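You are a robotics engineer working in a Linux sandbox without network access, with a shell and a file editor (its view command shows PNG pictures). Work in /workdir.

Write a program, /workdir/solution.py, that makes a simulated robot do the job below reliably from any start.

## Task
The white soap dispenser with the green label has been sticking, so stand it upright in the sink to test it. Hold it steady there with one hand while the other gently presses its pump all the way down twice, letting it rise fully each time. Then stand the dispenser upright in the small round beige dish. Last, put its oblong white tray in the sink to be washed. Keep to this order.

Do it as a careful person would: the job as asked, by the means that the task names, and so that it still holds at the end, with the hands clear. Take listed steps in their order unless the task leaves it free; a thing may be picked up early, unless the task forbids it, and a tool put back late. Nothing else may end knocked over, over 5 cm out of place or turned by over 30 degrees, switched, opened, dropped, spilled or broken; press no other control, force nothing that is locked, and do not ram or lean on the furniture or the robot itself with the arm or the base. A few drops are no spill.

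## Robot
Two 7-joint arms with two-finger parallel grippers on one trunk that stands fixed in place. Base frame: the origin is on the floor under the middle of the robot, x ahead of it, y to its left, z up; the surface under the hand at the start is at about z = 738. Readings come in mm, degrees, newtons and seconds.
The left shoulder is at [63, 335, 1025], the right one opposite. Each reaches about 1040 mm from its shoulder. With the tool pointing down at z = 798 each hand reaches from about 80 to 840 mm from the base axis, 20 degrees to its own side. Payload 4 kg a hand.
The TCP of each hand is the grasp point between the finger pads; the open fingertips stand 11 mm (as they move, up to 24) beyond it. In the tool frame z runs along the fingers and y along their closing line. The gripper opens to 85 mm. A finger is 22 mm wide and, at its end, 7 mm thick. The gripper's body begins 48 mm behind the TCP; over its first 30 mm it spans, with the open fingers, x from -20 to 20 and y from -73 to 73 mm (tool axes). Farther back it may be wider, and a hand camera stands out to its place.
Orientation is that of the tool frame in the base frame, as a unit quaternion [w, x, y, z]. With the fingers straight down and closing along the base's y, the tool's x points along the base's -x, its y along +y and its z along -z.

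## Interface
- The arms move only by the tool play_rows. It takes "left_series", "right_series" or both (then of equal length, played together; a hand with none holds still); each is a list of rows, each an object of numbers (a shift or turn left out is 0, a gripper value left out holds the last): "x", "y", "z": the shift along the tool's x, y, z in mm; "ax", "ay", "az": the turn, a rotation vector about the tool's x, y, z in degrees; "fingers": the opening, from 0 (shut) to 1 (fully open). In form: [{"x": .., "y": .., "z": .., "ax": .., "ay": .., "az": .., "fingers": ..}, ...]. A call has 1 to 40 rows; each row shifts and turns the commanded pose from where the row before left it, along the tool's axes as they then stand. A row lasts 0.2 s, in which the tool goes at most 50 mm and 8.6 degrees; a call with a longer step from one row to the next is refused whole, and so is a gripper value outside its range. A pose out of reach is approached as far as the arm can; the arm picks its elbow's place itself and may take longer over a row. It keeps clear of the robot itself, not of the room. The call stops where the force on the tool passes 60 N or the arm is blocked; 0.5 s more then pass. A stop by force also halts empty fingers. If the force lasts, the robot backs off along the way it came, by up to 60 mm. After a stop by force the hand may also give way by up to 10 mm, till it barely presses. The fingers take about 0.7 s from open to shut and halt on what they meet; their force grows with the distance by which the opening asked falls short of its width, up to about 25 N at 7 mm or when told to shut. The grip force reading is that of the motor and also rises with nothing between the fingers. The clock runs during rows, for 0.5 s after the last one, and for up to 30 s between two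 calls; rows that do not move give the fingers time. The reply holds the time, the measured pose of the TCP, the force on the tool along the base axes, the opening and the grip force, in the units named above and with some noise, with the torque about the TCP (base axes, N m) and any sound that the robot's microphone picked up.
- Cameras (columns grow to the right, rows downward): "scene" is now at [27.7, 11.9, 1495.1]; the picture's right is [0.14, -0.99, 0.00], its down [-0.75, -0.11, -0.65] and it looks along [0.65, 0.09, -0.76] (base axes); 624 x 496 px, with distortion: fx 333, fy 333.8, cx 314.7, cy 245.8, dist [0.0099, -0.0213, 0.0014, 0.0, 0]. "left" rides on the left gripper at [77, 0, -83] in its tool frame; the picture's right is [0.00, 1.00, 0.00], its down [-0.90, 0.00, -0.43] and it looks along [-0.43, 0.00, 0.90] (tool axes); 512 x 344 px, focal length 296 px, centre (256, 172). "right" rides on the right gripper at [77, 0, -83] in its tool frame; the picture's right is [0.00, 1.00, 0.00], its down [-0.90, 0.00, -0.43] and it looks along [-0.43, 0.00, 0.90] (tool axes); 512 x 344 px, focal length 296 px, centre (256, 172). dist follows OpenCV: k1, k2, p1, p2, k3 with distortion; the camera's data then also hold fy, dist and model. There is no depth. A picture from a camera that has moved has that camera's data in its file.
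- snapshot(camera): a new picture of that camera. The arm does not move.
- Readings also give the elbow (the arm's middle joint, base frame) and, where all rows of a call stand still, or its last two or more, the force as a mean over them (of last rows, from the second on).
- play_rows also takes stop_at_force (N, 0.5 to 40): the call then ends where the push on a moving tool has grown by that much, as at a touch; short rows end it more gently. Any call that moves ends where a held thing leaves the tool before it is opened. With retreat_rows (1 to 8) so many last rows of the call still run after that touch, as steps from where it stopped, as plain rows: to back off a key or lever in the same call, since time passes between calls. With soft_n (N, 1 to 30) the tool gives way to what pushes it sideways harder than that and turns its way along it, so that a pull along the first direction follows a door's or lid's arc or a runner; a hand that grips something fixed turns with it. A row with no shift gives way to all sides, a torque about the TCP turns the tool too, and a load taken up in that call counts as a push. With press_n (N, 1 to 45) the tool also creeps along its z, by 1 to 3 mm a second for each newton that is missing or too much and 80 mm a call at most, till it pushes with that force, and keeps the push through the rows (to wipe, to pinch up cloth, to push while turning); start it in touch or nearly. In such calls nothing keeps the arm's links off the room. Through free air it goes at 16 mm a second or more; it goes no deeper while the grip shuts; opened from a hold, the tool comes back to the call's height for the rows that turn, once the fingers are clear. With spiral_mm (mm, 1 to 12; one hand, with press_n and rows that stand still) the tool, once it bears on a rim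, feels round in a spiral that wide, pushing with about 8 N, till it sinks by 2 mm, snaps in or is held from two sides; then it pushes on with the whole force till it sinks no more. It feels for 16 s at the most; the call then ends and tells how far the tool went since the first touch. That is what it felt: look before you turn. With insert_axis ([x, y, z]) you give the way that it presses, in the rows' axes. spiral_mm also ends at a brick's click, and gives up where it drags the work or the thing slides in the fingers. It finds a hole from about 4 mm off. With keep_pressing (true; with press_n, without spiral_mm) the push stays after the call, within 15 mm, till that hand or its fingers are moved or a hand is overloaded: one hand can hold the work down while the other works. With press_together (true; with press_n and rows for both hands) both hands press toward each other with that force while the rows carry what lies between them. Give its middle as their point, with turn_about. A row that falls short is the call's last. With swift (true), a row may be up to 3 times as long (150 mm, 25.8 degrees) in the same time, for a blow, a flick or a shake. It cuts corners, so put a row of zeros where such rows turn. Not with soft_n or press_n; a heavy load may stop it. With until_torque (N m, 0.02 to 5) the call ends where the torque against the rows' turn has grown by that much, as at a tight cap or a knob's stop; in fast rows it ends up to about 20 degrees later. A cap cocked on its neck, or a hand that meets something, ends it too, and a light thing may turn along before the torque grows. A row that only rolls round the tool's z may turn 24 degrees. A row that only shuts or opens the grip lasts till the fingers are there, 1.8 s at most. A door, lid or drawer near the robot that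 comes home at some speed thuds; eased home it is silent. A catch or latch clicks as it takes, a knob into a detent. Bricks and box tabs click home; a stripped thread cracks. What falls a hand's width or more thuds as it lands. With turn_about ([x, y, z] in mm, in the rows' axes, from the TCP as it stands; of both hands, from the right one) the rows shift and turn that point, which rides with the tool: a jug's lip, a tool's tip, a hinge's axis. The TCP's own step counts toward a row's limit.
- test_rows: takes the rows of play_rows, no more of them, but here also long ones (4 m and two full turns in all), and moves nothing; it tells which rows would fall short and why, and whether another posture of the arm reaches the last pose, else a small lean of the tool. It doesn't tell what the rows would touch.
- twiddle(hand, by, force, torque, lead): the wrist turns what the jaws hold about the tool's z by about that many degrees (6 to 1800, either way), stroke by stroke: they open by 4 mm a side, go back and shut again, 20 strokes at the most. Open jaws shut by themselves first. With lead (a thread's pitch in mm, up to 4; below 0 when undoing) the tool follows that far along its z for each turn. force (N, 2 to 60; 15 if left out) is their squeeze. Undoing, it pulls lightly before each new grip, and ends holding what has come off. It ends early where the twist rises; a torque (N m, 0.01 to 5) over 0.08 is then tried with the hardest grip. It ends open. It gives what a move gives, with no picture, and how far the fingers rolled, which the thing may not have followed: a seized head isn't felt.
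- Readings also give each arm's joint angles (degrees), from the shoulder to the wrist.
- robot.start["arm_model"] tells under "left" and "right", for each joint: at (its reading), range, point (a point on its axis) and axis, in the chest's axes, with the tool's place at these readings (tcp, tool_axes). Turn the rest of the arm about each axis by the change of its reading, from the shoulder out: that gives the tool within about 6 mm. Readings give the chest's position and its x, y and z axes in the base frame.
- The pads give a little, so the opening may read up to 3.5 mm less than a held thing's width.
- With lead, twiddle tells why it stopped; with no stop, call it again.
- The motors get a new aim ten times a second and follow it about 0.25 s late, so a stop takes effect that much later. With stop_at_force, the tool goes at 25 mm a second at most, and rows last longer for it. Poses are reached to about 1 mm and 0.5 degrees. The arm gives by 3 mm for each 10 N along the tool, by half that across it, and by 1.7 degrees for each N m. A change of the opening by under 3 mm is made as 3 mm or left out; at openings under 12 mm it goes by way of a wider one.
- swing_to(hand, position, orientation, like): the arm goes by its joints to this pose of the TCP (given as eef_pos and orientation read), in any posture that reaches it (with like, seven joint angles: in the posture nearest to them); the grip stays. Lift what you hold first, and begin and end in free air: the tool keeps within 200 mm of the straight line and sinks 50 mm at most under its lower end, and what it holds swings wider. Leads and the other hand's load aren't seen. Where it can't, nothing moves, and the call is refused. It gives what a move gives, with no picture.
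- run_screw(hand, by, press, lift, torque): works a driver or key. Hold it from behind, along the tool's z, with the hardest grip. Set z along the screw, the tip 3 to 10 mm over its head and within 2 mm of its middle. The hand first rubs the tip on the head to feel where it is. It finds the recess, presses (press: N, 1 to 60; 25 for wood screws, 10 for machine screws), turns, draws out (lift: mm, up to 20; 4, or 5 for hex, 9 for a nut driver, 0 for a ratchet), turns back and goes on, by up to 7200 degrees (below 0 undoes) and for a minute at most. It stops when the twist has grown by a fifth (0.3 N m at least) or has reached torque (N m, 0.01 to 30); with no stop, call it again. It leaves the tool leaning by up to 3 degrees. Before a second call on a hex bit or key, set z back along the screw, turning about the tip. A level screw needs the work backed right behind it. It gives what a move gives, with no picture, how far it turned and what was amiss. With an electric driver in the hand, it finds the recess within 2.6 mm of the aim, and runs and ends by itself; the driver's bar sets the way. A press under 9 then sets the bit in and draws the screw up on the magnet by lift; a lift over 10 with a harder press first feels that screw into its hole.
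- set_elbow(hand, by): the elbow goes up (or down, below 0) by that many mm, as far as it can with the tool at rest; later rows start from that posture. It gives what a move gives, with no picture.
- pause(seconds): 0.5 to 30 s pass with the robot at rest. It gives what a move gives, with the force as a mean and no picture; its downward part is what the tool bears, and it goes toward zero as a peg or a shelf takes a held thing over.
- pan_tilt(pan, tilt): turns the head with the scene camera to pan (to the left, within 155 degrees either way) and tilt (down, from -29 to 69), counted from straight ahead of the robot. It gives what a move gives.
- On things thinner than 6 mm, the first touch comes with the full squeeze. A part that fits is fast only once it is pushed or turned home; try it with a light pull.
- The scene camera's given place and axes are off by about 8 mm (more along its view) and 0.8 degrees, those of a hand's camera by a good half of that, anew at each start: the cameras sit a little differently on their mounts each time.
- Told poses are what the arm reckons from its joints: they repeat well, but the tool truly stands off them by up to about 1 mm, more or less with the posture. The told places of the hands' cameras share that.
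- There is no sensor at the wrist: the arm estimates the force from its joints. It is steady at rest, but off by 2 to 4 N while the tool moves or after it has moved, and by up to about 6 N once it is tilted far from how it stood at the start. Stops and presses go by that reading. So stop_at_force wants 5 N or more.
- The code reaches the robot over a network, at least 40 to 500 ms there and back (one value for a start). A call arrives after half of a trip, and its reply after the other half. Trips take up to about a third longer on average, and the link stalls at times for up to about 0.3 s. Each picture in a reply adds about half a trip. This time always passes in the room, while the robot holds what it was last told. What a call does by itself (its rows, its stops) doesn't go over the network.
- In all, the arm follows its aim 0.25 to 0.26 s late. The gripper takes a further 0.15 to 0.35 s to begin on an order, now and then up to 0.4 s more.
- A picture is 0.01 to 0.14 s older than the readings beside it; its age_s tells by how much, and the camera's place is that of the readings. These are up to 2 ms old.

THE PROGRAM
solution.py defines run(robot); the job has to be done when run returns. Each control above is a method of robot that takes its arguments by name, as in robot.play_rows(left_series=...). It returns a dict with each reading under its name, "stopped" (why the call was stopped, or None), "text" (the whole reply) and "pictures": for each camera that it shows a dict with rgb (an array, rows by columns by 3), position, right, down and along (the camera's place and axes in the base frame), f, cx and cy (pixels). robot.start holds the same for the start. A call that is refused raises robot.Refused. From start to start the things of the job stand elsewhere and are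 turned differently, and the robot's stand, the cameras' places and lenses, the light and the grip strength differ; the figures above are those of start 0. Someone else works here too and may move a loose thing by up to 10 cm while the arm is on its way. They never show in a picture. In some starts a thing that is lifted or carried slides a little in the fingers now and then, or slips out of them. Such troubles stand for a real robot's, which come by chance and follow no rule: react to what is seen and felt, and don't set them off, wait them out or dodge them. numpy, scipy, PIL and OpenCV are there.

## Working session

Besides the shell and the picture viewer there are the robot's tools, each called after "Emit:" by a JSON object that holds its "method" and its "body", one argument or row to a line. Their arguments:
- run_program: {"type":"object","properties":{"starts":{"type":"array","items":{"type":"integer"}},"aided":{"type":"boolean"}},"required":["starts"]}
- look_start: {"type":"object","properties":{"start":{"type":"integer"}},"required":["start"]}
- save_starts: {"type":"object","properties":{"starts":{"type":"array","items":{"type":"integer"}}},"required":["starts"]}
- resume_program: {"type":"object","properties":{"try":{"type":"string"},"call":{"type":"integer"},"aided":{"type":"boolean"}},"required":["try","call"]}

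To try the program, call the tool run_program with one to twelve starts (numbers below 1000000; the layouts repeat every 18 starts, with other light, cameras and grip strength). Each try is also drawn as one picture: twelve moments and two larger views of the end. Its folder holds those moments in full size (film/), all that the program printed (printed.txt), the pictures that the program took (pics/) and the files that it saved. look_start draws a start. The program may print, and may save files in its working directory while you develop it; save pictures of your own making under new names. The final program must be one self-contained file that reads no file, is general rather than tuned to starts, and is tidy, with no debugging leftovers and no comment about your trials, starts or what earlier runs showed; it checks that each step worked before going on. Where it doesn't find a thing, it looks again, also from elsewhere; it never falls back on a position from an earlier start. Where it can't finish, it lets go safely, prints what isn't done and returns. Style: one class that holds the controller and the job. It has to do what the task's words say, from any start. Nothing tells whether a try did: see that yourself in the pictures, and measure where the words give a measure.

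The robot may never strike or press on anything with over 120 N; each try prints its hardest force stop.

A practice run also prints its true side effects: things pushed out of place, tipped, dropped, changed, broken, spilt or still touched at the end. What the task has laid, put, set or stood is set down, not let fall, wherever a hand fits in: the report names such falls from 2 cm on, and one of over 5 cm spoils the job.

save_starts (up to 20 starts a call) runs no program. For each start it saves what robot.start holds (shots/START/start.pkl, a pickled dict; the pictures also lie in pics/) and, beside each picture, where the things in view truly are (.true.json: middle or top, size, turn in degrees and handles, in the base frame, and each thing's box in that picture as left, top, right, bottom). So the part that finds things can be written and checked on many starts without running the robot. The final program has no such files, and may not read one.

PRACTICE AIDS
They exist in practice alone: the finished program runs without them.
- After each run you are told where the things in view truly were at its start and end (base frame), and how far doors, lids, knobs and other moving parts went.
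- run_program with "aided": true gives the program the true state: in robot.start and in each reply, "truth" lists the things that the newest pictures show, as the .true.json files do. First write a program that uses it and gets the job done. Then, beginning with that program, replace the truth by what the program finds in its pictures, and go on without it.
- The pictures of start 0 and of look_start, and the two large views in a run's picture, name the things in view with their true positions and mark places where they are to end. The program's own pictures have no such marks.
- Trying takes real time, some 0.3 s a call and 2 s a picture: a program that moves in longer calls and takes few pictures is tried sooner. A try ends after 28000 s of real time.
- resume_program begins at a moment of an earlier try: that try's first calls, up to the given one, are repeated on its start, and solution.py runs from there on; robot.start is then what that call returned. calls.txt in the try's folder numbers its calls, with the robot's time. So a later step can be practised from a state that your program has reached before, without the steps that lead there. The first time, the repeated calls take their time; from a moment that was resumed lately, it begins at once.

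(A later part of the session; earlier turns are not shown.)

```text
l 100.1 err [ 1.  -0.2  0.5] F [-0.3, 1.9, -0.3] gap 29.7 q [38, 43, 10, 47, 3, 72, -132] el [291, 155, 1330]  []
l 101.8 err [ 0.3  0.3 -0.1] F [-0.4, 1.1, 0.4] gap 29.7 q [37, 48, 10, 51, 2, 64, -131] el [311, 146, 1308]  []
l 105.1 err [ 0.2 -0.1 -0.3] F [0.6, 0.6, 0.3] gap 29.7 q [37, 50, 10, 51, 2, 61, -131] el [322, 141, 1294]  []
### MOVED soap tray [744.0, -15.0, 928.0] 10.0 -> [742.0, -16.0, 941.0] 10.0 19 hand [698.7, -21.4, 948.4] 106.7
l 106.7 err  F [-1.4, 0.8, 2.2] gap 3.9 q [37, 50, 10, 51, 2, 61, -131] el [322, 142, 1294]  []
l 109.8 err [-0.7  0.1 -1.4] F [0.9, 0.6, -2.7] gap 3.9 q [38, 46, 10, 52, 2, 64, -131] el [302, 148, 1317]  []
### SLID soap tray [ 0. 38. 22.] [ 1. 38. 29.] [521.0, 7.0, 778.0] 0.0 3 114.6
l 114.6 err [ 1.3 -1.2 -1. ] F [-0.8, 1.0, -2.5] gap 3.9 q [35, 43, 1, 91, -7, 44, -120] el [298, 170, 1332]  []
l 118.1 err [ 0.7 -1.1 16.9] F [-0.2, 0.8, -0.4] gap 3.9 q [34, 46, -1, 92, -6, 39, -120] el [314, 164, 1316] stopped in row 13 (left hand): the force 
l 119.5 err  F [-0.3, 1.4, 0.0] gap 26.1 q [34, 46, -1, 92, -6, 39, -120] el [314, 164, 1317]  []
l 122.5 err [ 0.7  0.1 -1.4] F [0.5, 0.7, -1.0] gap 26.1 q [36, 30, 2, 72, -5, 75, -123] el [232, 213, 1391]  []
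### END {'name': 'soap dispenser', 'centre': [321.0, 479.0, 989.0], 'size': [78.0, 50.0, 137.0], 'yaw': -20.0, 'tilt': 0, 'foot_top_z': [921.0, 1058.0]} [323.0, 481.0, 929.0] {'name': 'soap tray', 'centre': [521.0, 7.0, 747.0], 'size': [80.0, 200.0, 18.0], 'yaw': 0.0, 'tilt': 0, 'foot_top_z': [738.0, 756.0]}

start 3: the program ran to its end; ended at 147 s after 75 calls; force stops 0; side effects: none; picture: runs/007_start3/film.png
truly, at the start (base frame, mm): soap dispenser middle [800.0, 75.0, 991.0], turned -90.0 degrees; kitchen sink top [562.0, -160.0, 738.0], turned 0.0 degrees; soap dispenser pump middle [800.0, 85.0, 1081.0], slid to -0.0 (shut 0.0, open 13.0); spoon dish middle [351.0, 421.0, 929.0], turned -82.0 degrees; soap tray middle [800.0, 30.0, 928.0], turned 0.0 degrees; faucet spout middle [733.0, -289.0, 1228.0], turned to 60.0 degrees (shut 0.0, open 60.0)
truly, at the end (base frame, mm): soap dispenser middle [351.0, 420.0, 989.0], turned -22.0 degrees; kitchen sink top [562.0, -160.0, 738.0], turned 0.0 degrees; spoon dish middle [351.0, 421.0, 929.0], turned -82.0 degrees; soap tray middle [570.0, 8.0, 747.0], turned 0.0 degrees; sink stopper middle [800.0, 205.0, 933.0], turned 0.0 degrees; faucet spout middle [733.0, -289.0, 1228.0], turned to 60.0 degrees (shut 0.0, open 60.0); left tip-out tray middle [297.0, 88.0, 747.0], turned to -0.0 degrees (shut 0.0, open 40.0); faucet lever middle [790.0, -283.0, 998.0], turned to 0.0 degrees (shut 0.0, open 45.0)
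truly, parts that move: soap dispenser pump slides from 0 (shut) to 13 (open) mm: -0 at the start, -0 to 13 on the way, -0 at the end; faucet spout turns from 0 (shut) to 60 (open) degrees: 60 at the start, 60 to 60 on the way, 60 at the end; faucet lever turns from 0 (shut) to 45 (open) degrees: 0 at the start, 0 to 0 on the way, 0 at the end; sink window left crank turns from 0 (shut) to 720 (open) degrees: 0 at the start, 0 to 0 on the way, 0 at the end; left tip-out tray turns from 0 (shut) to 40 (open) degrees: -0 at the start, -0 to -0 on the way, -0 at the end; right tip-out tray turns from 0 (shut) to 40 (open) degrees: -0 at the start, -0 to -0 on the way, -0 at the end
, 1407]  []
l 94.5 err [-1.6 -1.5  0.6] F [3.8, 1.9, -0.1] gap 30.4 q [80, 8, 15, 105, 29, 100, -137] el [77, 269, 1441]  []
l 97.8 err [ 0.6  0.4 -0.8] F [2.2, -1.8, -1.8] gap 30.4 q [70, -2, 21, 116, 39, 91, -128] el [61, 343, 1445]  []
l 100.6 err [-0.6  0.6 -0.2] F [2.5, 1.2, -1.5] gap 30.4 q [64, -8, 32, 121, 48, 82, -117] el [42, 383, 1442]  []
l 102.3 err [ 0.1 -0.7  0.3] F [2.0, 0.5, -1.9] gap 30.4 q [64, -5, 33, 124, 49, 78, -120] el [50, 364, 1444]  []
l 105.3 err [ 0.7  0.1 17.1] F [1.5, -0.2, 0.1] gap 30.4 q [62, -3, 33, 128, 49, 72, -122] el [56, 352, 1445] stopped in row 10 (left hand): the force 
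l 107.1 err  F [1.3, 0.2, 1.2] gap 55.6 q [62, -3, 33, 128, 49, 72, -122] el [56, 352, 1445]  []
l 110.5 err [0.7 0.9 0. ] F [2.4, -0.4, 1.1] gap 55.6 q [72, 1, 18, 115, 36, 92, -131] el [68, 323, 1445]  []
l 114.7 err [-27.4  23.7  -5.4] F [1.6, 1.3, -1.2] gap 55.6 q [36, 51, 21, 14, -4, 118, -94] el [330, 144, 1288]  []
l 116.8 err [-0.3 -0.5  0.7] F [1.7, 0.8, 1.9] gap 55.6 q [52, 39, 28, 55, 12, 72, -129] el [231, 121, 1348]  []
l 120.6 err [-0.7 -0.8 -0.7] F [1.1, 0.3, 0.3] gap 29.6 q [30, 46, 14, 43, -8, 72, -110] el [323, 182, 1318]  []
l 123.4 err [1.1 1.2 0.2] F [0.7, 0.9, 0.7] gap 29.6 q [30, 51, 14, 44, -8, 66, -110] el [348, 174, 1289]  []
l 127.2 err [-0.5  0.2  0.7] F [0.8, -0.6, 2.7] gap 29.6 q [29, 53, 14, 45, -9, 63, -109] el [357, 171, 1277]  []
### MOVED soap tray [800.0, 30.0, 928.0] 0.0 -> [797.0, 30.0, 941.0] 0.0 20 hand [753.9, 32.0, 947.1] 129.0
l 129.0 err  F [0.5, -0.8, 1.7] gap 4.0 q [29, 53, 14, 45, -9, 63, -109] el [358, 170, 1276]  []
l 132.4 err [-0.   0.3  0. ] F [2.0, -0.3, -2.3] gap 4.0 q [30, 49, 14, 46, -8, 65, -109] el [336, 175, 1302]  []
l 137.4 err [ 0.9 -0.5  0.1] F [1.1, 1.3, -1.2] gap 4.0 q [37, 47, 10, 81, -14, 50, -112] el [310, 147, 1309]  []
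l 141.7 err [-0.6  0.   9.3] F [1.2, -0.8, 1.3] gap 4.0 q [37, 51, 9, 83, -16, 45, -110] el [325, 140, 1291] stopped in row 16 (left hand): the force 
l 143.3 err  F [0.6, -0.3, 2.0] gap 26.0 q [37, 51, 9, 83, -16, 45, -110] el [325, 140, 1291]  []
l 146.5 err [ 0.3 -0.4 -1.1] F [-0.1, 2.0, 2.7] gap 26.0 q [38, 36, 13, 62, -12, 81, -116] el [257, 182, 1366]  []
### END {'name': 'soap dispenser', 'centre': [351.0, 420.0, 989.0], 'size': [78.0, 50.0, 137.0], 'yaw': -22.0, 'tilt': 0, 'foot_top_z': [921.0, 1058.0]} [351.0, 421.0, 929.0] {'name': 'soap tray', 'centre': [570.0, 8.0, 747.0], 'size': [80.0, 200.0, 18.0], 'yaw': 0.0, 'tilt': 0, 'foot_top_z': [738.0, 756.0]}

start 4: the program ran to its end; ended at 128 s after 74 calls; force stops 0; side effects: none; picture: runs/007_start4/film.png
truly, at the start (base frame, mm): soap dispenser middle [743.0, -65.0, 991.0], turned 102.0 degrees; kitchen sink top [512.0, -160.0, 738.0], turned 0.0 degrees; soap dispenser pump middle [745.0, -75.0, 1081.0], slid to -0.0 (shut 0.0, open 13.0); spoon dish middle [466.0, 431.0, 929.0], turned -78.0 degrees; soap tray middle [734.0, -21.0, 928.0], turned -168.0 degrees; faucet spout middle [683.0, -289.0, 1228.0], turned to 60.0 degrees (shut 0.0, open 60.0)
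truly, at the end (base frame, mm): soap dispenser middle [467.0, 431.0, 990.0], turned 160.0 degrees; kitchen sink top [512.0, -160.0, 738.0], turned 0.0 degrees; spoon dish middle [466.0, 431.0, 929.0], turned -78.0 degrees; soap tray middle [520.0, 8.0, 747.0], turned 180.0 degrees; faucet spout middle [683.0, -289.0, 1228.0], turned to 60.0 degrees (shut 0.0, open 60.0); sink stopper middle [750.0, 205.0, 933.0], turned 0.0 degrees; left tip-out tray middle [247.0, 88.0, 747.0], turned to -0.0 degrees (shut 0.0, open 40.0); faucet lever middle [740.0, -283.0, 998.0], turned to 0.0 degrees (shut 0.0, open 45.0)
truly, parts that move: soap dispenser pump slides from 0 (shut) to 13 (open) mm: -0 at the start, -0 to 13 on the way, -0 at the end; faucet spout turns from 0 (shut) to 60 (open) degrees: 60 at the start, 60 to 60 on the way, 60 at the end; faucet lever turns from 0 (shut) to 45 (open) degrees: 0 at the start, 0 to 0 on the way, 0 at the end; sink window left crank turns from 0 (shut) to 720 (open) degrees: 0 at the start, 0 to 0 on the way, 0 at the end; left tip-out tray turns from 0 (shut) to 40 (open) degrees: -0 at the start, -0 to -0 on the way, -0 at the end; right tip-out tray turns from 0 (shut) to 40 (open) degrees: -0 at the start, -0 to -0 on the way, -0 at the end
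err [-0.9  0.4 -0.3] F [0.0, -0.5, -3.1] gap 30.4 q [73, 16, 29, 97, 33, 90, -119] el [101, 220, 1429]  []
l 84.8 err [1.3 0.7 1.2] F [-0.6, 1.3, -3.4] gap 30.4 q [62, 10, 34, 105, 40, 78, -111] el [102, 266, 1439]  []
l 87.2 err [ 0.  -0.2 -1.3] F [0.8, 2.0, -1.9] gap 30.4 q [50, 9, 38, 107, 44, 66, -101] el [108, 282, 1440]  []
l 88.7 err [ 0.4 -0.3  0.1] F [0.7, 0.8, -3.6] gap 30.4 q [50, 11, 38, 110, 44, 63, -104] el [119, 271, 1437]  []
l 91.9 err [-0.2  0.3 15.9] F [-1.0, 1.9, -3.0] gap 30.4 q [49, 13, 38, 113, 44, 59, -106] el [129, 261, 1434] stopped in row 11 (left hand): the force 
l 93.4 err  F [-0.4, 2.1, 0.1] gap 55.6 q [49, 13, 38, 113, 44, 59, -107] el [129, 260, 1434]  []
l 95.9 err [-0.1 -0.2  0.6] F [-0.7, 1.0, 0.6] gap 55.6 q [63, 11, 30, 105, 38, 80, -114] el [105, 257, 1437]  []
l 99.2 err [1.1 1.2 1. ] F [0.3, -0.8, 1.4] gap 55.6 q [38, 48, 20, 19, -6, 116, -96] el [310, 143, 1307]  []
l 101.4 err [ 0.1  0.4 -0.6] F [-0.7, 0.3, -0.1] gap 55.6 q [61, 35, 36, 65, 10, 69, -130] el [183, 117, 1366]  []
l 104.1 err [-0.3  0.   0.2] F [1.6, 0.3, 0.0] gap 29.6 q [46, 44, 27, 48, -9, 72, -129] el [267, 123, 1327]  []
l 106.1 err [-0.5 -0.3 -0.1] F [0.9, 0.1, -1.1] gap 29.6 q [45, 48, 26, 52, -11, 64, -128] el [288, 112, 1303]  []
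l 109.9 err [-0.2 -0.6 -0.2] F [-0.4, 0.7, 1.7] gap 29.6 q [44, 51, 26, 52, -11, 62, -128] el [299, 107, 1289]  []
### MOVED soap tray [734.0, -21.0, 928.0] -168.0 -> [731.0, -22.0, 941.0] -168.0 20 hand [688.4, -29.4, 949.0] 111.5
l 111.5 err  F [0.4, 0.3, 4.1] gap 3.9 q [44, 51, 26, 52, -11, 62, -128] el [299, 107, 1290]  []
l 114.8 err [ 0.6  0.8 -1.4] F [-1.3, 0.6, -1.5] gap 3.9 q [46, 47, 26, 53, -10, 65, -128] el [280, 114, 1311]  []
l 119.5 err [-0.1 -0.9 -0.3] F [-0.3, 0.2, -1.2] gap 3.9 q [43, 43, 14, 91, -20, 45, -109] el [274, 136, 1331]  []
l 123.7 err [ 0.3 -0.9 11. ] F [-1.4, 1.3, 1.8] gap 3.9 q [43, 47, 13, 92, -21, 40, -108] el [290, 124, 1311] stopped in row 16 (left hand): the force 
l 125.2 err  F [-0.1, 1.8, -0.6] gap 26.0 q [43, 47, 13, 92, -21, 40, -108] el [290, 124, 1311]  []
l 127.5 err [0.1 0.5 0.3] F [1.8, -1.0, -0.3] gap 26.0 q [46, 30, 19, 73, -14, 76, -116] el [211, 184, 1389]  []
### END {'name': 'soap dispenser', 'centre': [467.0, 431.0, 990.0], 'size': [78.0, 50.0, 137.0], 'yaw': 160.0, 'tilt': 0, 'foot_top_z': [921.0, 1058.0]} [466.0, 431.0, 929.0] {'name': 'soap tray', 'centre': [520.0, 8.0, 747.0], 'size': [80.0, 200.0, 18.0], 'yaw': 180.0, 'tilt': 0, 'foot_top_z': [738.0, 756.0]}

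start 5: the program ran to its end; ended at 114 s after 72 calls; force stops 0; side effects: soap tray was let fall 4 cm into its place; picture: runs/007_start5/film.png
truly, at the start (base frame, mm): soap dispenser middle [800.0, 75.0, 991.0], turned -90.0 degrees; kitchen sink top [562.0, -160.0, 738.0], turned 0.0 degrees; soap dispenser pump middle [800.0, 85.0, 1081.0], slid to -0.0 (shut 0.0, open 13.0); spoon dish middle [400.0, 428.0, 929.0], turned -171.0 degrees; soap tray middle [800.0, 30.0, 928.0], turned 0.0 degrees; faucet spout middle [733.0, -289.0, 1228.0], turned to 60.0 degrees (shut 0.0, open 60.0)
truly, at the end (base frame, mm): soap dispenser middle [401.0, 428.0, 990.0], turned -23.0 degrees; kitchen sink top [562.0, -160.0, 738.0], turned 0.0 degrees; soap dispenser pump middle [392.0, 432.0, 1079.0], slid to -0.0 (shut 0.0, open 13.0); soap tray middle [772.0, 34.0, 928.0], turned 4.0 degrees; sink stopper middle [800.0, 205.0, 933.0], turned 0.0 degrees; faucet lever middle [790.0, -283.0, 998.0], turned to 0.0 degrees (shut 0.0, open 45.0); bottle brush middle [801.0, 364.0, 1037.0], turned 41.0 degrees; faucet spout middle [733.0, -289.0, 1228.0], turned to 60.0 degrees (shut 0.0, open 60.0); mint plant middle [900.0, -119.0, 1326.0], turned 0.0 degrees; pothos cutting middle [875.0, 141.0, 1340.0], turned 0.0 degrees; sink window left crank middle [955.0, 255.0, 1269.0], turned to 0.0 degrees (shut 0.0, open 720.0)
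truly, parts that move: soap dispenser pump slides from 0 (shut) to 13 (open) mm: -0 at the start, -0 to 13 on the way, -0 at the end; faucet spout turns from 0 (shut) to 60 (open) degrees: 60 at the start, 60 to 60 on the way, 60 at the end; faucet lever turns from 0 (shut) to 45 (open) degrees: 0 at the start, 0 to 0 on the way, 0 at the end; sink window left crank turns from 0 (shut) to 720 (open) degrees: 0 at the start, 0 to 0 on the way, 0 at the end; left tip-out tray turns from 0 (shut) to 40 (open) degrees: -0 at the start, -0 to -0 on the way, -0 at the end
4, 242, 1436]  []
l 82.8 err [ 0.5  0.5 -0.8] F [-0.3, 0.6, -3.6] gap 30.4 q [82, 2, 44, 113, 41, 84, -119] el [70, 309, 1445]  []
l 84.9 err [-1.5  0.5  0.3] F [-0.3, -0.4, -4.5] gap 30.4 q [72, -2, 50, 116, 48, 75, -110] el [64, 342, 1445]  []
l 86.3 err [ 0.3 -0.6 -0.2] F [0.1, -0.7, -3.2] gap 30.4 q [71, 1, 50, 119, 48, 69, -112] el [72, 320, 1445]  []
l 89.1 err [ 0.8 -0.1 18.8] F [2.6, 0.5, -1.9] gap 30.4 q [76, 4, 58, 122, 48, 64, -113] el [77, 297, 1444] stopped in row 10 (left hand): the force 
l 90.4 err  F [2.3, 0.4, -1.3] gap 55.7 q [76, 4, 58, 122, 48, 64, -113] el [77, 297, 1444]  []
l 93.1 err [ 0.2 -0.3  0.1] F [0.7, 1.3, -2.5] gap 55.7 q [87, 5, 45, 112, 38, 85, -122] el [70, 287, 1443]  []
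l 96.7 err [-25.4  26.   -3.4] F [0.3, 0.1, -0.9] gap 55.7 q [37, 50, 29, 15, -10, 117, -92] el [326, 140, 1291]  []
l 98.7 err [-0.7 -0.3 -0.7] F [-2.0, 1.1, -0.9] gap 55.7 q [57, 42, 42, 55, 1, 72, -123] el [219, 95, 1336]  []
l 101.0 err [0.6 0.3 0.8] F [-0.8, 0.0, -0.9] gap 29.6 q [34, 46, 27, 43, -18, 73, -106] el [316, 162, 1313]  []
l 102.6 err [0.  0.1 0.4] F [-1.7, -0.7, 0.5] gap 29.6 q [34, 51, 26, 45, -19, 66, -105] el [338, 152, 1286]  []
l 106.0 err [ 0.2 -0.4  0.1] F [-1.2, -1.3, 1.3] gap 29.6 q [33, 54, 25, 45, -20, 63, -104] el [349, 149, 1271]  []
### MOVED soap tray [800.0, 30.0, 928.0] 0.0 -> [798.0, 30.0, 941.0] 1.0 20 hand [754.6, 32.2, 946.0] 107.6
l 107.6 err  F [-1.8, 0.2, -1.7] gap 4.0 q [33, 54, 25, 45, -20, 64, -105] el [349, 148, 1270]  []
### SLID soap tray [-1. 39. 20.] [ 8. 14. 70.] [772.0, 34.0, 928.0] 4.0 0 111.0
l 111.0 err [-0.6  0.1  1.8] F [-1.2, 0.4, -0.1] gap 0.0 q [35, 49, 26, 47, -19, 66, -105] el [327, 151, 1297] stopped in row 5 (left hand): the held t 
### STOP , tilt: [4.1, 42.7]
stopped in row 5 (left hand): the held thing left the tool; the commanded pose is now the measured one dict_keys(['stopped', 'text', 'time_s', 'left_eef_pos', 'left_orientation', 'left_contact_force', 'left_moment', 'left_finger_gap', 'left_gripper_force', 'left_joint angles', 'left_elbow', 'right_eef_pos', 'right_orientation', 'right_contact_force', 'right_moment', 'right_finger_gap', 'right_gripper_force', 'right_joint angles', 'right_elbow', "left joints allow a turn about the tool's z of", 'chest position', 'chest axes', 'head pan, tilt', 'stopped in row 5 (left hand)', 'truth', 'pictures'])
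### {'name': 'soap tray', 'centre': [772.0, 34.0, 928.0], 'size': [80.0, 200.0, 18.0], 'yaw': 4.0, 'tilt': 0, 'foot_top_z': [919.0, 937.0]}

start 6: the program ran to its end; ended at 112 s after 72 calls; force stops 0; side effects: none; picture: runs/007_start6/film.png
truly, at the start (base frame, mm): soap dispenser middle [800.0, 75.0, 991.0], turned -90.0 degrees; kitchen sink top [562.0, -160.0, 738.0], turned 0.0 degrees; soap dispenser pump middle [800.0, 85.0, 1081.0], slid to -0.0 (shut 0.0, open 13.0); spoon dish middle [502.0, 617.0, 929.0], turned -103.0 degrees; soap tray middle [800.0, 30.0, 928.0], turned 0.0 degrees; faucet spout middle [733.0, -289.0, 1228.0], turned to 60.0 degrees (shut 0.0, open 60.0)
truly, at the end (base frame, mm): kitchen sink top [562.0, -160.0, 738.0], turned 0.0 degrees; soap dispenser pump middle [492.0, 620.0, 1079.0], slid to -0.0 (shut 0.0, open 13.0); soap tray middle [569.0, 8.0, 747.0], turned 0.0 degrees; sink stopper middle [800.0, 205.0, 933.0], turned 0.0 degrees; faucet spout middle [733.0, -289.0, 1228.0], turned to 60.0 degrees (shut 0.0, open 60.0); left tip-out tray middle [297.0, 88.0, 747.0], turned to -0.0 degrees (shut 0.0, open 40.0); faucet lever middle [790.0, -283.0, 998.0], turned to 0.0 degrees (shut 0.0, open 45.0)
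truly, parts that move: soap dispenser pump slides from 0 (shut) to 13 (open) mm: -0 at the start, -0 to 13 on the way, -0 at the end; faucet spout turns from 0 (shut) to 60 (open) degrees: 60 at the start, 60 to 60 on the way, 60 at the end; faucet lever turns from 0 (shut) to 45 (open) degrees: 0 at the start, 0 to 0 on the way, 0 at the end; sink window left crank turns from 0 (shut) to 720 (open) degrees: 0 at the start, 0 to 0 on the way, 0 at the end; left tip-out tray turns from 0 (shut) to 40 (open) degrees: -0 at the start, -0 to -0 on the way, -0 at the end; right tip-out tray turns from 0 (shut) to 40 (open) degrees: -0 at the start, -0 to -0 on the way, -0 at the end
5, 0.6, -2.2] gap 30.4 q [58, 4, 38, 111, 45, 72, -106] el [83, 306, 1444]  []
l 73.0 err [-1.   0.9 -0.1] F [-2.4, -1.3, -2.1] gap 30.4 q [42, 7, 46, 109, 45, 56, -91] el [106, 298, 1442]  []
l 75.6 err [-0.9  0.3  0. ] F [-1.8, -1.1, -4.4] gap 30.4 q [27, 15, 50, 102, 34, 42, -71] el [162, 286, 1431]  []
l 76.8 err [-0.3  0.   0.6] F [-1.4, -0.9, -3.4] gap 30.4 q [26, 17, 50, 105, 34, 38, -73] el [175, 282, 1427]  []
l 79.6 err [ 0.3  0.3 17. ] F [-1.8, 1.1, -2.5] gap 30.4 q [26, 19, 51, 108, 35, 34, -76] el [191, 274, 1421] stopped in row 11 (left hand): the force 
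l 80.8 err  F [-1.3, 0.6, -0.3] gap 55.7 q [26, 19, 51, 108, 35, 34, -76] el [191, 274, 1421]  []
l 83.2 err [ 0.2 -0.1  0.4] F [-2.2, 2.6, -0.6] gap 55.7 q [50, 7, 49, 111, 46, 58, -95] el [100, 293, 1442]  []
l 87.0 err [-14.9  40.3  -3.1] F [-1.6, 0.3, -0.9] gap 55.7 q [33, 50, 17, 14, 0, 117, -92] el [337, 158, 1291]  []
l 88.8 err [-0.8 -0.3  0.4] F [-1.7, 0.9, -0.8] gap 55.7 q [52, 40, 28, 55, 11, 72, -128] el [232, 119, 1346]  []
l 90.6 err [ 0.9  1.1 -1.3] F [-0.6, 0.8, -1.9] gap 29.7 q [30, 46, 15, 43, -8, 72, -110] el [324, 183, 1318]  []
l 91.9 err [ 0.1 -0.1  0.5] F [-1.3, 0.7, -0.5] gap 29.7 q [30, 51, 14, 44, -9, 65, -110] el [346, 173, 1290]  []
l 95.2 err [-1.  -0.7  2.8] F [-1.2, 0.5, 0.6] gap 29.7 q [29, 53, 14, 44, -9, 63, -109] el [357, 169, 1276] stopped in row 11 (left hand): the force 
### MOVED soap tray [800.0, 30.0, 928.0] 0.0 -> [796.0, 30.0, 941.0] 0.0 20 hand [753.7, 31.3, 950.8] 97.0
l 97.0 err  F [-0.5, 0.8, 1.3] gap 4.0 q [29, 53, 14, 44, -9, 63, -109] el [356, 170, 1277]  []
l 99.8 err [-0.4  0.5 -0.3] F [0.6, -0.3, -5.0] gap 4.0 q [30, 49, 14, 46, -9, 66, -110] el [337, 174, 1300]  []
l 104.5 err [ 1.3 -1.5 -1.8] F [-1.3, 1.4, -1.3] gap 4.0 q [37, 47, 10, 82, -15, 50, -111] el [311, 147, 1309]  []
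l 108.2 err [-0.1 -1.1 12.6] F [-1.5, 1.7, 0.9] gap 4.0 q [37, 51, 9, 82, -16, 46, -110] el [323, 138, 1291] stopped in row 16 (left hand): the force 
l 109.5 err  F [-0.3, 0.7, 0.6] gap 26.0 q [37, 51, 9, 82, -16, 46, -110] el [323, 138, 1291]  []
l 111.7 err [-0.8 -0.1  0.4] F [0.2, 0.7, -0.6] gap 26.0 q [39, 35, 13, 63, -12, 80, -116] el [254, 182, 1368]  []
### END {'name': 'soap dispenser', 'centre': [501.0, 617.0, 989.0], 'size': [78.0, 50.0, 137.0], 'yaw': -19.0, 'tilt': 0, 'foot_top_z': [921.0, 1058.0]} [502.0, 617.0, 929.0] {'name': 'soap tray', 'centre': [569.0, 8.0, 747.0], 'size': [80.0, 200.0, 18.0], 'yaw': 0.0, 'tilt': 0, 'foot_top_z': [738.0, 756.0]}

start 7: the program ran to its end; ended at 129 s after 77 calls; force stops 0; side effects: none; picture: runs/007_start7/film.png
truly, at the start (base frame, mm): soap dispenser middle [735.0, -32.0, 991.0], turned 90.0 degrees; kitchen sink top [512.0, -160.0, 738.0], turned 0.0 degrees; soap dispenser pump middle [735.0, -42.0, 1081.0], slid to -0.0 (shut 0.0, open 13.0); spoon dish middle [422.0, 324.0, 929.0], turned -77.0 degrees; soap tray middle [735.0, 13.0, 928.0], turned -180.0 degrees; faucet spout middle [683.0, -289.0, 1228.0], turned to 60.0 degrees (shut 0.0, open 60.0)
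truly, at the end (base frame, mm): soap dispenser middle [423.0, 323.0, 990.0], turned 163.0 degrees; kitchen sink top [512.0, -160.0, 738.0], turned 0.0 degrees; soap dispenser pump middle [432.0, 321.0, 1079.0], slid to -0.0 (shut 0.0, open 13.0); spoon dish middle [422.0, 324.0, 929.0], turned -77.0 degrees; soap tray middle [762.0, -44.0, 928.0], turned -179.0 degrees; faucet spout middle [683.0, -289.0, 1228.0], turned to 60.0 degrees (shut 0.0, open 60.0); sink stopper middle [750.0, 205.0, 933.0], turned 0.0 degrees; left tip-out tray middle [247.0, 88.0, 747.0], turned to -0.0 degrees (shut 0.0, open 40.0); faucet lever middle [740.0, -283.0, 998.0], turned to 0.0 degrees (shut 0.0, open 45.0)
truly, parts that move: soap dispenser pump slides from 0 (shut) to 13 (open) mm: -0 at the start, -0 to 13 on the way, -0 at the end; faucet spout turns from 0 (shut) to 60 (open) degrees: 60 at the start, 60 to 60 on the way, 60 at the end; faucet lever turns from 0 (shut) to 45 (open) degrees: 0 at the start, 0 to 0 on the way, 0 at the end; left tip-out tray turns from 0 (shut) to 40 (open) degrees: -0 at the start, -0 to -0 on the way, -0 at the end; sink window left crank turns from 0 (shut) to 720 (open) degrees: 0 at the start, 0 to 0 on the way, 0 at the end; right tip-out tray turns from 0 (shut) to 40 (open) degrees: -0 at the start, -0 to -0 on the way, -0 at the end
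10, 26, 105, 40, 81, -114] el [104, 272, 1439]  []
l 89.5 err [-0.1 -0.4 -0.1] F [-3.4, 0.2, -2.6] gap 30.4 q [58, 11, 25, 108, 41, 77, -117] el [110, 262, 1437]  []
l 92.3 err [ 0.5  0.1 17.5] F [-2.6, -0.5, -2.1] gap 30.4 q [57, 13, 25, 110, 40, 74, -119] el [118, 251, 1434] stopped in row 10 (left hand): the force 
l 94.0 err  F [-2.4, -0.1, 0.6] gap 55.6 q [57, 13, 25, 111, 40, 74, -119] el [118, 252, 1434]  []
l 96.5 err [ 0.4 -0.4 -0.2] F [-1.8, 0.6, 0.8] gap 55.6 q [68, 17, 18, 96, 33, 92, -125] el [113, 216, 1426]  []
l 99.5 err [0.5 0.6 0.5] F [-1.2, 1.1, -0.5] gap 55.6 q [37, 48, 14, 18, 0, 117, -97] el [315, 146, 1304]  []
l 101.6 err [ 0.1 -0.1 -0.2] F [-1.2, 0.9, -1.5] gap 55.6 q [57, 33, 27, 66, 16, 69, -134] el [191, 136, 1374]  []
l 104.2 err [ 0.1 -0.9  0.8] F [-0.3, 1.4, -2.5] gap 29.5 q [37, 37, 14, 59, -5, 65, -114] el [268, 183, 1360]  []
### MOVED soap tray [735.0, 13.0, 928.0] -180.0 -> [759.0, -40.0, 928.0] -179.0 0 hand [679.6, 18.3, 974.7] 106.2
l 106.2 err [ 0.3  0.8 -1. ] F [-0.9, 1.7, -2.8] gap 29.5 q [35, 42, 14, 62, -6, 56, -113] el [294, 171, 1336]  []
l 109.6 err [-0.1 -0.5  0.5] F [-0.6, 2.1, -0.2] gap 29.5 q [35, 45, 14, 62, -6, 54, -113] el [306, 163, 1322]  []
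l 111.1 err  F [-0.5, 2.2, -0.2] gap 0.0 q [35, 45, 14, 62, -6, 54, -113] el [306, 163, 1322]  []
### SLID soap tray [-54.  61.  48.] [-52.  67.  93.] [762.0, -44.0, 928.0] -179.0 0 114.3
l 114.3 err [-0.2  0.8  0. ] F [-1.2, 1.0, -2.6] gap 0.0 q [37, 41, 15, 62, -6, 58, -114] el [284, 170, 1343]  []
### SLID soap tray [-52.  67.  93.] [ -65.  280. -115.] [762.0, -44.0, 928.0] -179.0 0 119.0
l 119.0 err [-0.1 -1.3 -0.1] F [0.4, 0.8, -0.4] gap 0.0 q [40, 43, 9, 91, -15, 44, -114] el [284, 150, 1332]  []
### SLID soap tray [ -65.  280. -115.] [ -67.  280. -161.] [762.0, -44.0, 928.0] -179.0 0 123.5
l 123.5 err [ 0.  -1.1  4.7] F [0.0, 1.5, 0.6] gap 0.0 q [40, 47, 8, 92, -16, 39, -112] el [303, 137, 1309] stopped in row 17 (left hand): the force 
l 125.2 err  F [-0.5, 0.8, -0.5] gap 26.0 q [40, 47, 8, 92, -16, 39, -112] el [303, 137, 1309]  []
l 128.2 err [ 0.9 -1.  -1.1] F [-0.4, 0.3, -0.3] gap 26.0 q [42, 30, 13, 73, -11, 76, -118] el [219, 192, 1389]  []
### END {'name': 'soap dispenser', 'centre': [423.0, 323.0, 990.0], 'size': [78.0, 50.0, 137.0], 'yaw': 163.0, 'tilt': 0, 'foot_top_z': [921.0, 1058.0]} [422.0, 324.0, 929.0] {'name': 'soap tray', 'centre': [762.0, -44.0, 928.0], 'size': [80.0, 200.0, 18.0], 'yaw': -179.0, 'tilt': 0, 'foot_top_z': [919.0, 937.0]}

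start 9: the program ran to its end; ended at 131 s after 73 calls; force stops 0; side effects: none; picture: runs/007_start9/film.png
truly, at the start (base frame, mm): soap dispenser middle [800.0, 75.0, 991.0], turned -90.0 degrees; kitchen sink top [562.0, -160.0, 738.0], turned 0.0 degrees; soap dispenser pump middle [800.0, 85.0, 1081.0], slid to -0.0 (shut 0.0, open 13.0); spoon dish middle [380.0, 500.0, 929.0], turned -147.0 degrees; soap tray middle [800.0, 30.0, 928.0], turned 0.0 degrees; faucet spout middle [733.0, -289.0, 1228.0], turned to 60.0 degrees (shut 0.0, open 60.0)
truly, at the end (base frame, mm): kitchen sink top [562.0, -160.0, 738.0], turned 0.0 degrees; soap tray middle [570.0, 8.0, 747.0], turned 0.0 degrees; sink stopper middle [800.0, 205.0, 933.0], turned 0.0 degrees; faucet spout middle [733.0, -289.0, 1228.0], turned to 60.0 degrees (shut 0.0, open 60.0); left tip-out tray middle [297.0, 88.0, 747.0], turned to -0.0 degrees (shut 0.0, open 40.0); faucet lever middle [790.0, -283.0, 998.0], turned to 0.0 degrees (shut 0.0, open 45.0)
truly, parts that move: soap dispenser pump slides from 0 (shut) to 13 (open) mm: -0 at the start, -0 to 13 on the way, -0 at the end; faucet spout turns from 0 (shut) to 60 (open) degrees: 60 at the start, 60 to 60 on the way, 60 at the end; faucet lever turns from 0 (shut) to 45 (open) degrees: 0 at the start, 0 to 0 on the way, 0 at the end; sink window left crank turns from 0 (shut) to 720 (open) degrees: 0 at the start, 0 to 0 on the way, 0 at the end; left tip-out tray turns from 0 (shut) to 40 (open) degrees: -0 at the start, -0 to -0 on the way, -0 at the end; right tip-out tray turns from 0 (shut) to 40 (open) degrees: -0 at the start, -0 to -0 on the way, -0 at the end
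199, 1406]  []
l 83.4 err [ 1.8  0.6 -1.1] F [0.5, 1.5, -2.0] gap 30.2 q [82, 0, 28, 114, 36, 94, -130] el [67, 326, 1446]  []
l 86.2 err [-0.1 -0.2  0.3] F [0.4, -0.5, -1.8] gap 30.2 q [76, -8, 39, 121, 48, 86, -120] el [53, 387, 1442]  []
l 88.9 err [0.  0.8 0.6] F [0.0, -0.3, -1.6] gap 30.2 q [70, -12, 52, 121, 57, 75, -108] el [39, 409, 1438]  []
l 90.6 err [-0.3 -0.2 -0.4] F [0.8, -0.5, -1.5] gap 30.2 q [69, -9, 55, 125, 58, 69, -111] el [47, 387, 1442]  []
l 93.5 err [ 0.1  0.1 16.9] F [0.5, -1.6, 0.2] gap 30.2 q [68, -5, 57, 127, 57, 62, -112] el [56, 363, 1444] stopped in row 10 (left hand): the force 
l 95.3 err  F [0.0, -0.7, 2.9] gap 55.4 q [68, -5, 57, 127, 57, 62, -112] el [56, 363, 1444]  []
l 97.8 err [-0.3 -0.5 -1.1] F [0.4, -0.1, 1.2] gap 55.4 q [75, -6, 34, 121, 45, 86, -124] el [57, 367, 1444]  []
l 102.3 err [-22.3  30.3  -4.1] F [-1.6, 0.5, 0.1] gap 55.4 q [34, 50, 17, 15, 0, 117, -93] el [331, 152, 1293]  []
l 104.3 err [-0.3  1.6  0.9] F [-0.7, 0.7, 0.9] gap 55.4 q [52, 40, 28, 54, 11, 73, -128] el [234, 119, 1345]  []
l 107.0 err [-0.6 -2.2 -0. ] F [0.2, 0.6, 0.8] gap 29.5 q [30, 46, 15, 43, -8, 72, -110] el [323, 182, 1318]  []
l 108.9 err [ 0.8  0.2 -0.1] F [0.9, 0.8, 0.2] gap 29.5 q [30, 51, 14, 44, -9, 65, -109] el [347, 174, 1290]  []
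l 112.4 err [-0.3  0.7  0.7] F [-0.1, 0.9, 1.9] gap 29.5 q [30, 53, 14, 45, -9, 62, -110] el [356, 169, 1277]  []
### MOVED soap tray [800.0, 30.0, 928.0] 0.0 -> [797.0, 30.0, 941.0] 0.0 20 hand [754.0, 32.3, 947.3] 114.0
l 114.0 err  F [-0.5, 0.6, 1.6] gap 4.0 q [30, 53, 14, 45, -9, 63, -110] el [356, 169, 1276]  []
l 117.5 err [-0.4 -0.5 -0.7] F [-0.2, 1.0, -1.6] gap 4.0 q [31, 49, 14, 46, -9, 66, -110] el [337, 173, 1300]  []
l 122.3 err [ 1.4 -0.6 -1.1] F [0.6, 0.2, -1.7] gap 4.0 q [36, 47, 8, 81, -14, 50, -112] el [312, 150, 1310]  []
l 126.5 err [0.6 0.4 9.2] F [-1.5, 2.4, 2.7] gap 4.0 q [36, 51, 8, 83, -15, 45, -111] el [327, 142, 1291] stopped in row 16 (left hand): the force 
l 128.0 err  F [1.1, 0.4, -1.9] gap 25.9 q [36, 51, 8, 83, -15, 45, -111] el [327, 142, 1291]  []
l 130.4 err [1.7 0.1 0.7] F [-0.2, -0.8, -0.3] gap 25.9 q [37, 36, 12, 62, -12, 81, -116] el [259, 185, 1366]  []
### END {'name': 'soap dispenser', 'centre': [380.0, 500.0, 990.0], 'size': [78.0, 50.0, 137.0], 'yaw': -21.0, 'tilt': 0, 'foot_top_z': [921.0, 1058.0]} [380.0, 500.0, 929.0] {'name': 'soap tray', 'centre': [570.0, 8.0, 747.0], 'size': [80.0, 200.0, 18.0], 'yaw': 0.0, 'tilt': 0, 'foot_top_z': [738.0, 756.0]}

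start 10: the program ran to its end; ended at 119 s after 73 calls; force stops 0; side effects: none; picture: runs/007_start10/film.png
truly, at the start (base frame, mm): soap dispenser middle [750.0, 75.0, 991.0], turned -90.0 degrees; kitchen sink top [512.0, -160.0, 738.0], turned 0.0 degrees; soap dispenser pump middle [750.0, 85.0, 1081.0], slid to -0.0 (shut 0.0, open 13.0); spoon dish middle [382.0, 451.0, 929.0], turned -47.0 degrees; soap tray middle [750.0, 30.0, 928.0], turned 0.0 degrees; faucet spout middle [683.0, -289.0, 1228.0], turned to 60.0 degrees (shut 0.0, open 60.0); dish brush middle [695.0, 376.0, 1039.0], turned -135.0 degrees
truly, at the end (base frame, mm): soap dispenser middle [383.0, 451.0, 989.0], turned -20.0 degrees; kitchen sink top [512.0, -160.0, 738.0], turned 0.0 degrees; soap dispenser pump middle [374.0, 454.0, 1079.0], slid to -0.0 (shut 0.0, open 13.0); spoon dish middle [382.0, 451.0, 929.0], turned -47.0 degrees; soap tray middle [520.0, 8.0, 747.0], turned 0.0 degrees; faucet spout middle [683.0, -289.0, 1228.0], turned to 60.0 degrees (shut 0.0, open 60.0); sink stopper middle [750.0, 205.0, 933.0], turned 0.0 degrees; left tip-out tray middle [247.0, 88.0, 747.0], turned to -0.0 degrees (shut 0.0, open 40.0); faucet lever middle [740.0, -283.0, 998.0], turned to 0.0 degrees (shut 0.0, open 45.0)
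truly, parts that move: soap dispenser pump slides from 0 (shut) to 13 (open) mm: -0 at the start, -0 to 13 on the way, -0 at the end; faucet spout turns from 0 (shut) to 60 (open) degrees: 60 at the start, 60 to 60 on the way, 60 at the end; faucet lever turns from 0 (shut) to 45 (open) degrees: 0 at the start, 0 to 0 on the way, 0 at the end; sink window left crank turns from 0 (shut) to 720 (open) degrees: 0 at the start, 0 to 0 on the way, 0 at the end; left tip-out tray turns from 0 (shut) to 40 (open) degrees: -0 at the start, -0 to -0 on the way, -0 at the end; right tip-out tray turns from 0 (shut) to 40 (open) degrees: -0 at the start, -0 to -0 on the way, -0 at the end
56] el [179, 245, 1419]  []
l 75.3 err [ 0.6 -0.2 -0.4] F [0.0, -0.1, -2.8] gap 30.5 q [60, 7, 0, 106, 34, 97, -134] el [89, 291, 1443]  []
l 77.8 err [ 0.   1.1 -0.4] F [-0.5, -2.0, -3.5] gap 30.5 q [48, -2, 8, 116, 42, 85, -121] el [57, 341, 1445]  []
l 79.9 err [ 0.5 -0.5  0.4] F [0.4, -0.7, -4.5] gap 30.5 q [38, -4, 18, 118, 49, 73, -108] el [41, 352, 1445]  []
l 81.4 err [-0.4 -0.2 -0.1] F [-0.5, -0.4, -3.1] gap 30.5 q [37, -2, 18, 122, 50, 69, -112] el [51, 344, 1445]  []
l 84.2 err [ 0.3  0.4 16.5] F [0.2, -1.0, -3.2] gap 30.5 q [37, 0, 18, 125, 52, 65, -116] el [66, 333, 1446] stopped in row 11 (left hand): the force 
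l 85.6 err  F [0.2, -1.0, -0.2] gap 55.6 q [37, 0, 18, 125, 52, 65, -116] el [66, 333, 1446]  []
l 87.9 err [ 0.5 -0.6  0. ] F [0.1, -0.3, -0.7] gap 55.6 q [49, 1, 4, 115, 40, 88, -126] el [70, 326, 1445]  []
l 91.2 err [1.5 1.7 1.1] F [0.0, -1.0, 0.6] gap 55.6 q [35, 48, 4, 17, 8, 117, -99] el [321, 156, 1305]  []
l 93.8 err [ 0.8  0.1 -1. ] F [-0.3, -0.9, 0.3] gap 55.6 q [51, 33, 15, 65, 23, 70, -139] el [208, 155, 1378]  []
l 96.6 err [-1.5  0.1  1.2] F [0.7, -2.0, 1.1] gap 29.7 q [29, 37, 4, 58, 3, 65, -117] el [284, 210, 1360]  []
l 98.2 err [ 0.2 -0.7 -0.1] F [1.1, -1.3, 0.0] gap 29.7 q [28, 43, 4, 60, 2, 57, -116] el [314, 199, 1333]  []
l 101.3 err [-0.3  0.1  1.2] F [-0.7, -1.7, 1.7] gap 29.7 q [28, 46, 4, 59, 2, 55, -116] el [327, 192, 1319]  []
### MOVED soap tray [750.0, 30.0, 928.0] 0.0 -> [747.0, 30.0, 941.0] 0.0 19 hand [704.1, 32.2, 947.6] 102.6
l 102.6 err  F [0.0, -0.7, 0.0] gap 4.1 q [28, 46, 4, 59, 2, 55, -116] el [327, 192, 1319]  []
l 105.7 err [ 0.4  0.1 -0.4] F [1.0, -1.4, -2.2] gap 4.1 q [29, 41, 4, 61, 2, 58, -116] el [304, 199, 1342]  []
l 110.4 err [ 0.8 -0.3 -0.9] F [0.2, -1.1, -2.3] gap 4.1 q [34, 43, 0, 91, -6, 43, -121] el [299, 172, 1333]  []
l 114.4 err [-0.1  0.5  9.8] F [0.3, -0.9, 1.1] gap 4.1 q [35, 47, 0, 92, -6, 38, -120] el [315, 160, 1313] stopped in row 16 (left hand): the force 
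l 115.7 err  F [0.6, -0.8, 0.5] gap 25.9 q [35, 47, 0, 92, -6, 38, -120] el [315, 160, 1313]  []
l 118.5 err [ 0.7  0.9 -1. ] F [-0.3, -0.1, -1.3] gap 25.9 q [36, 29, 3, 73, -6, 75, -122] el [230, 213, 1391]  []
### END {'name': 'soap dispenser', 'centre': [383.0, 451.0, 989.0], 'size': [78.0, 50.0, 137.0], 'yaw': -20.0, 'tilt': 0, 'foot_top_z': [921.0, 1058.0]} [382.0, 451.0, 929.0] {'name': 'soap tray', 'centre': [520.0, 8.0, 747.0], 'size': [80.0, 200.0, 18.0], 'yaw': 0.0, 'tilt': 0, 'foot_top_z': [738.0, 756.0]}

start 11: the program ran to its end; ended at 116 s after 75 calls; force stops 0; side effects: sink soap tipped; sink soap was dropped, not set down; picture: runs/007_start11/film.png
truly, at the start (base frame, mm): soap dispenser middle [800.0, 75.0, 991.0], turned -90.0 degrees; kitchen sink top [562.0, -160.0, 738.0], turned 0.0 degrees; soap dispenser pump middle [800.0, 85.0, 1081.0], slid to -0.0 (shut 0.0, open 13.0); spoon dish middle [505.0, 543.0, 929.0], turned 69.0 degrees; soap tray middle [800.0, 30.0, 928.0], turned 0.0 degrees; faucet spout middle [733.0, -289.0, 1228.0], turned to 60.0 degrees (shut 0.0, open 60.0)
truly, at the end (base frame, mm): soap dispenser middle [599.0, 19.0, 762.0], turned 89.0 degrees; kitchen sink top [562.0, -160.0, 738.0], turned 0.0 degrees; soap dispenser pump middle [689.0, 7.0, 761.0], slid to -0.0 (shut 0.0, open 13.0); spoon dish middle [504.0, 543.0, 929.0], turned 68.0 degrees; soap tray middle [570.0, 7.0, 796.0], turned 0.0 degrees; sink stopper middle [800.0, 205.0, 933.0], turned 0.0 degrees; faucet spout middle [733.0, -289.0, 1228.0], turned to 60.0 degrees (shut 0.0, open 60.0); left tip-out tray middle [297.0, 88.0, 747.0], turned to -0.0 degrees (shut 0.0, open 40.0); faucet lever middle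 [790.0, -283.0, 998.0], turned to 0.0 degrees (shut 0.0, open 45.0)
truly, parts that move: soap dispenser pump slides from 0 (shut) to 13 (open) mm: -0 at the start, -0 to 13 on the way, -0 at the end; faucet spout turns from 0 (shut) to 60 (open) degrees: 60 at the start, 60 to 60 on the way, 60 at the end; faucet lever turns from 0 (shut) to 45 (open) degrees: 0 at the start, 0 to 0 on the way, 0 at the end; sink window left crank turns from 0 (shut) to 720 (open) degrees: 0 at the start, 0 to 0 on the way, 0 at the end; left tip-out tray turns from 0 (shut) to 40 (open) degrees: -0 at the start, -0 to -0 on the way, -0 at the end; right tip-out tray turns from 0 (shut) to 40 (open) degrees: -0 at the start, -0 to -0 on the way, -0 at the end
1, 1428]  []
l 84.5 err [ 0.1  0.6 19.9] F [0.9, -0.5, -1.2] gap 30.5 q [38, 18, 51, 109, 38, 42, -86] el [170, 254, 1424] stopped in row 10 (left hand): the force 
l 86.0 err  F [0.8, -1.1, 1.3] gap 55.6 q [38, 18, 51, 108, 38, 43, -86] el [170, 252, 1423]  []
### MOVED soap dispenser [503.0, 541.0, 990.0] -20.0 -> [438.0, 418.0, 1019.0] -45.0 13 hand [459.5, 420.6, 1089.2] 88.3
l 88.3 err [-0.6  0.5 -0.5] F [0.6, -0.5, -1.6] gap 55.6 q [59, 9, 46, 108, 42, 66, -102] el [103, 272, 1439]  []
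### MOVED soap dispenser [438.0, 418.0, 1019.0] -45.0 -> [434.0, 436.0, 1019.0] -45.0 22 hand [459.5, 420.6, 1089.2] 88.3
### MOVED soap dispenser [434.0, 436.0, 1019.0] -45.0 -> [599.0, 19.0, 762.0] 89.0 90 hand [606.8, 75.8, 1123.0] 92.3
l 92.3 err [-15.2  35.8  -7. ] F [1.1, 0.1, -0.8] gap 55.6 q [34, 51, 17, 13, 0, 117, -92] el [338, 152, 1286]  ['heard: thud']
l 94.3 err [-0.8 -0.2  0.7] F [2.2, 0.5, 1.3] gap 55.6 q [52, 40, 29, 55, 11, 72, -128] el [230, 121, 1348]  []
l 96.4 err [ 0.6  0.5 -1.2] F [2.0, 0.5, -0.1] gap 29.7 q [31, 46, 15, 43, -8, 72, -110] el [323, 181, 1318]  []
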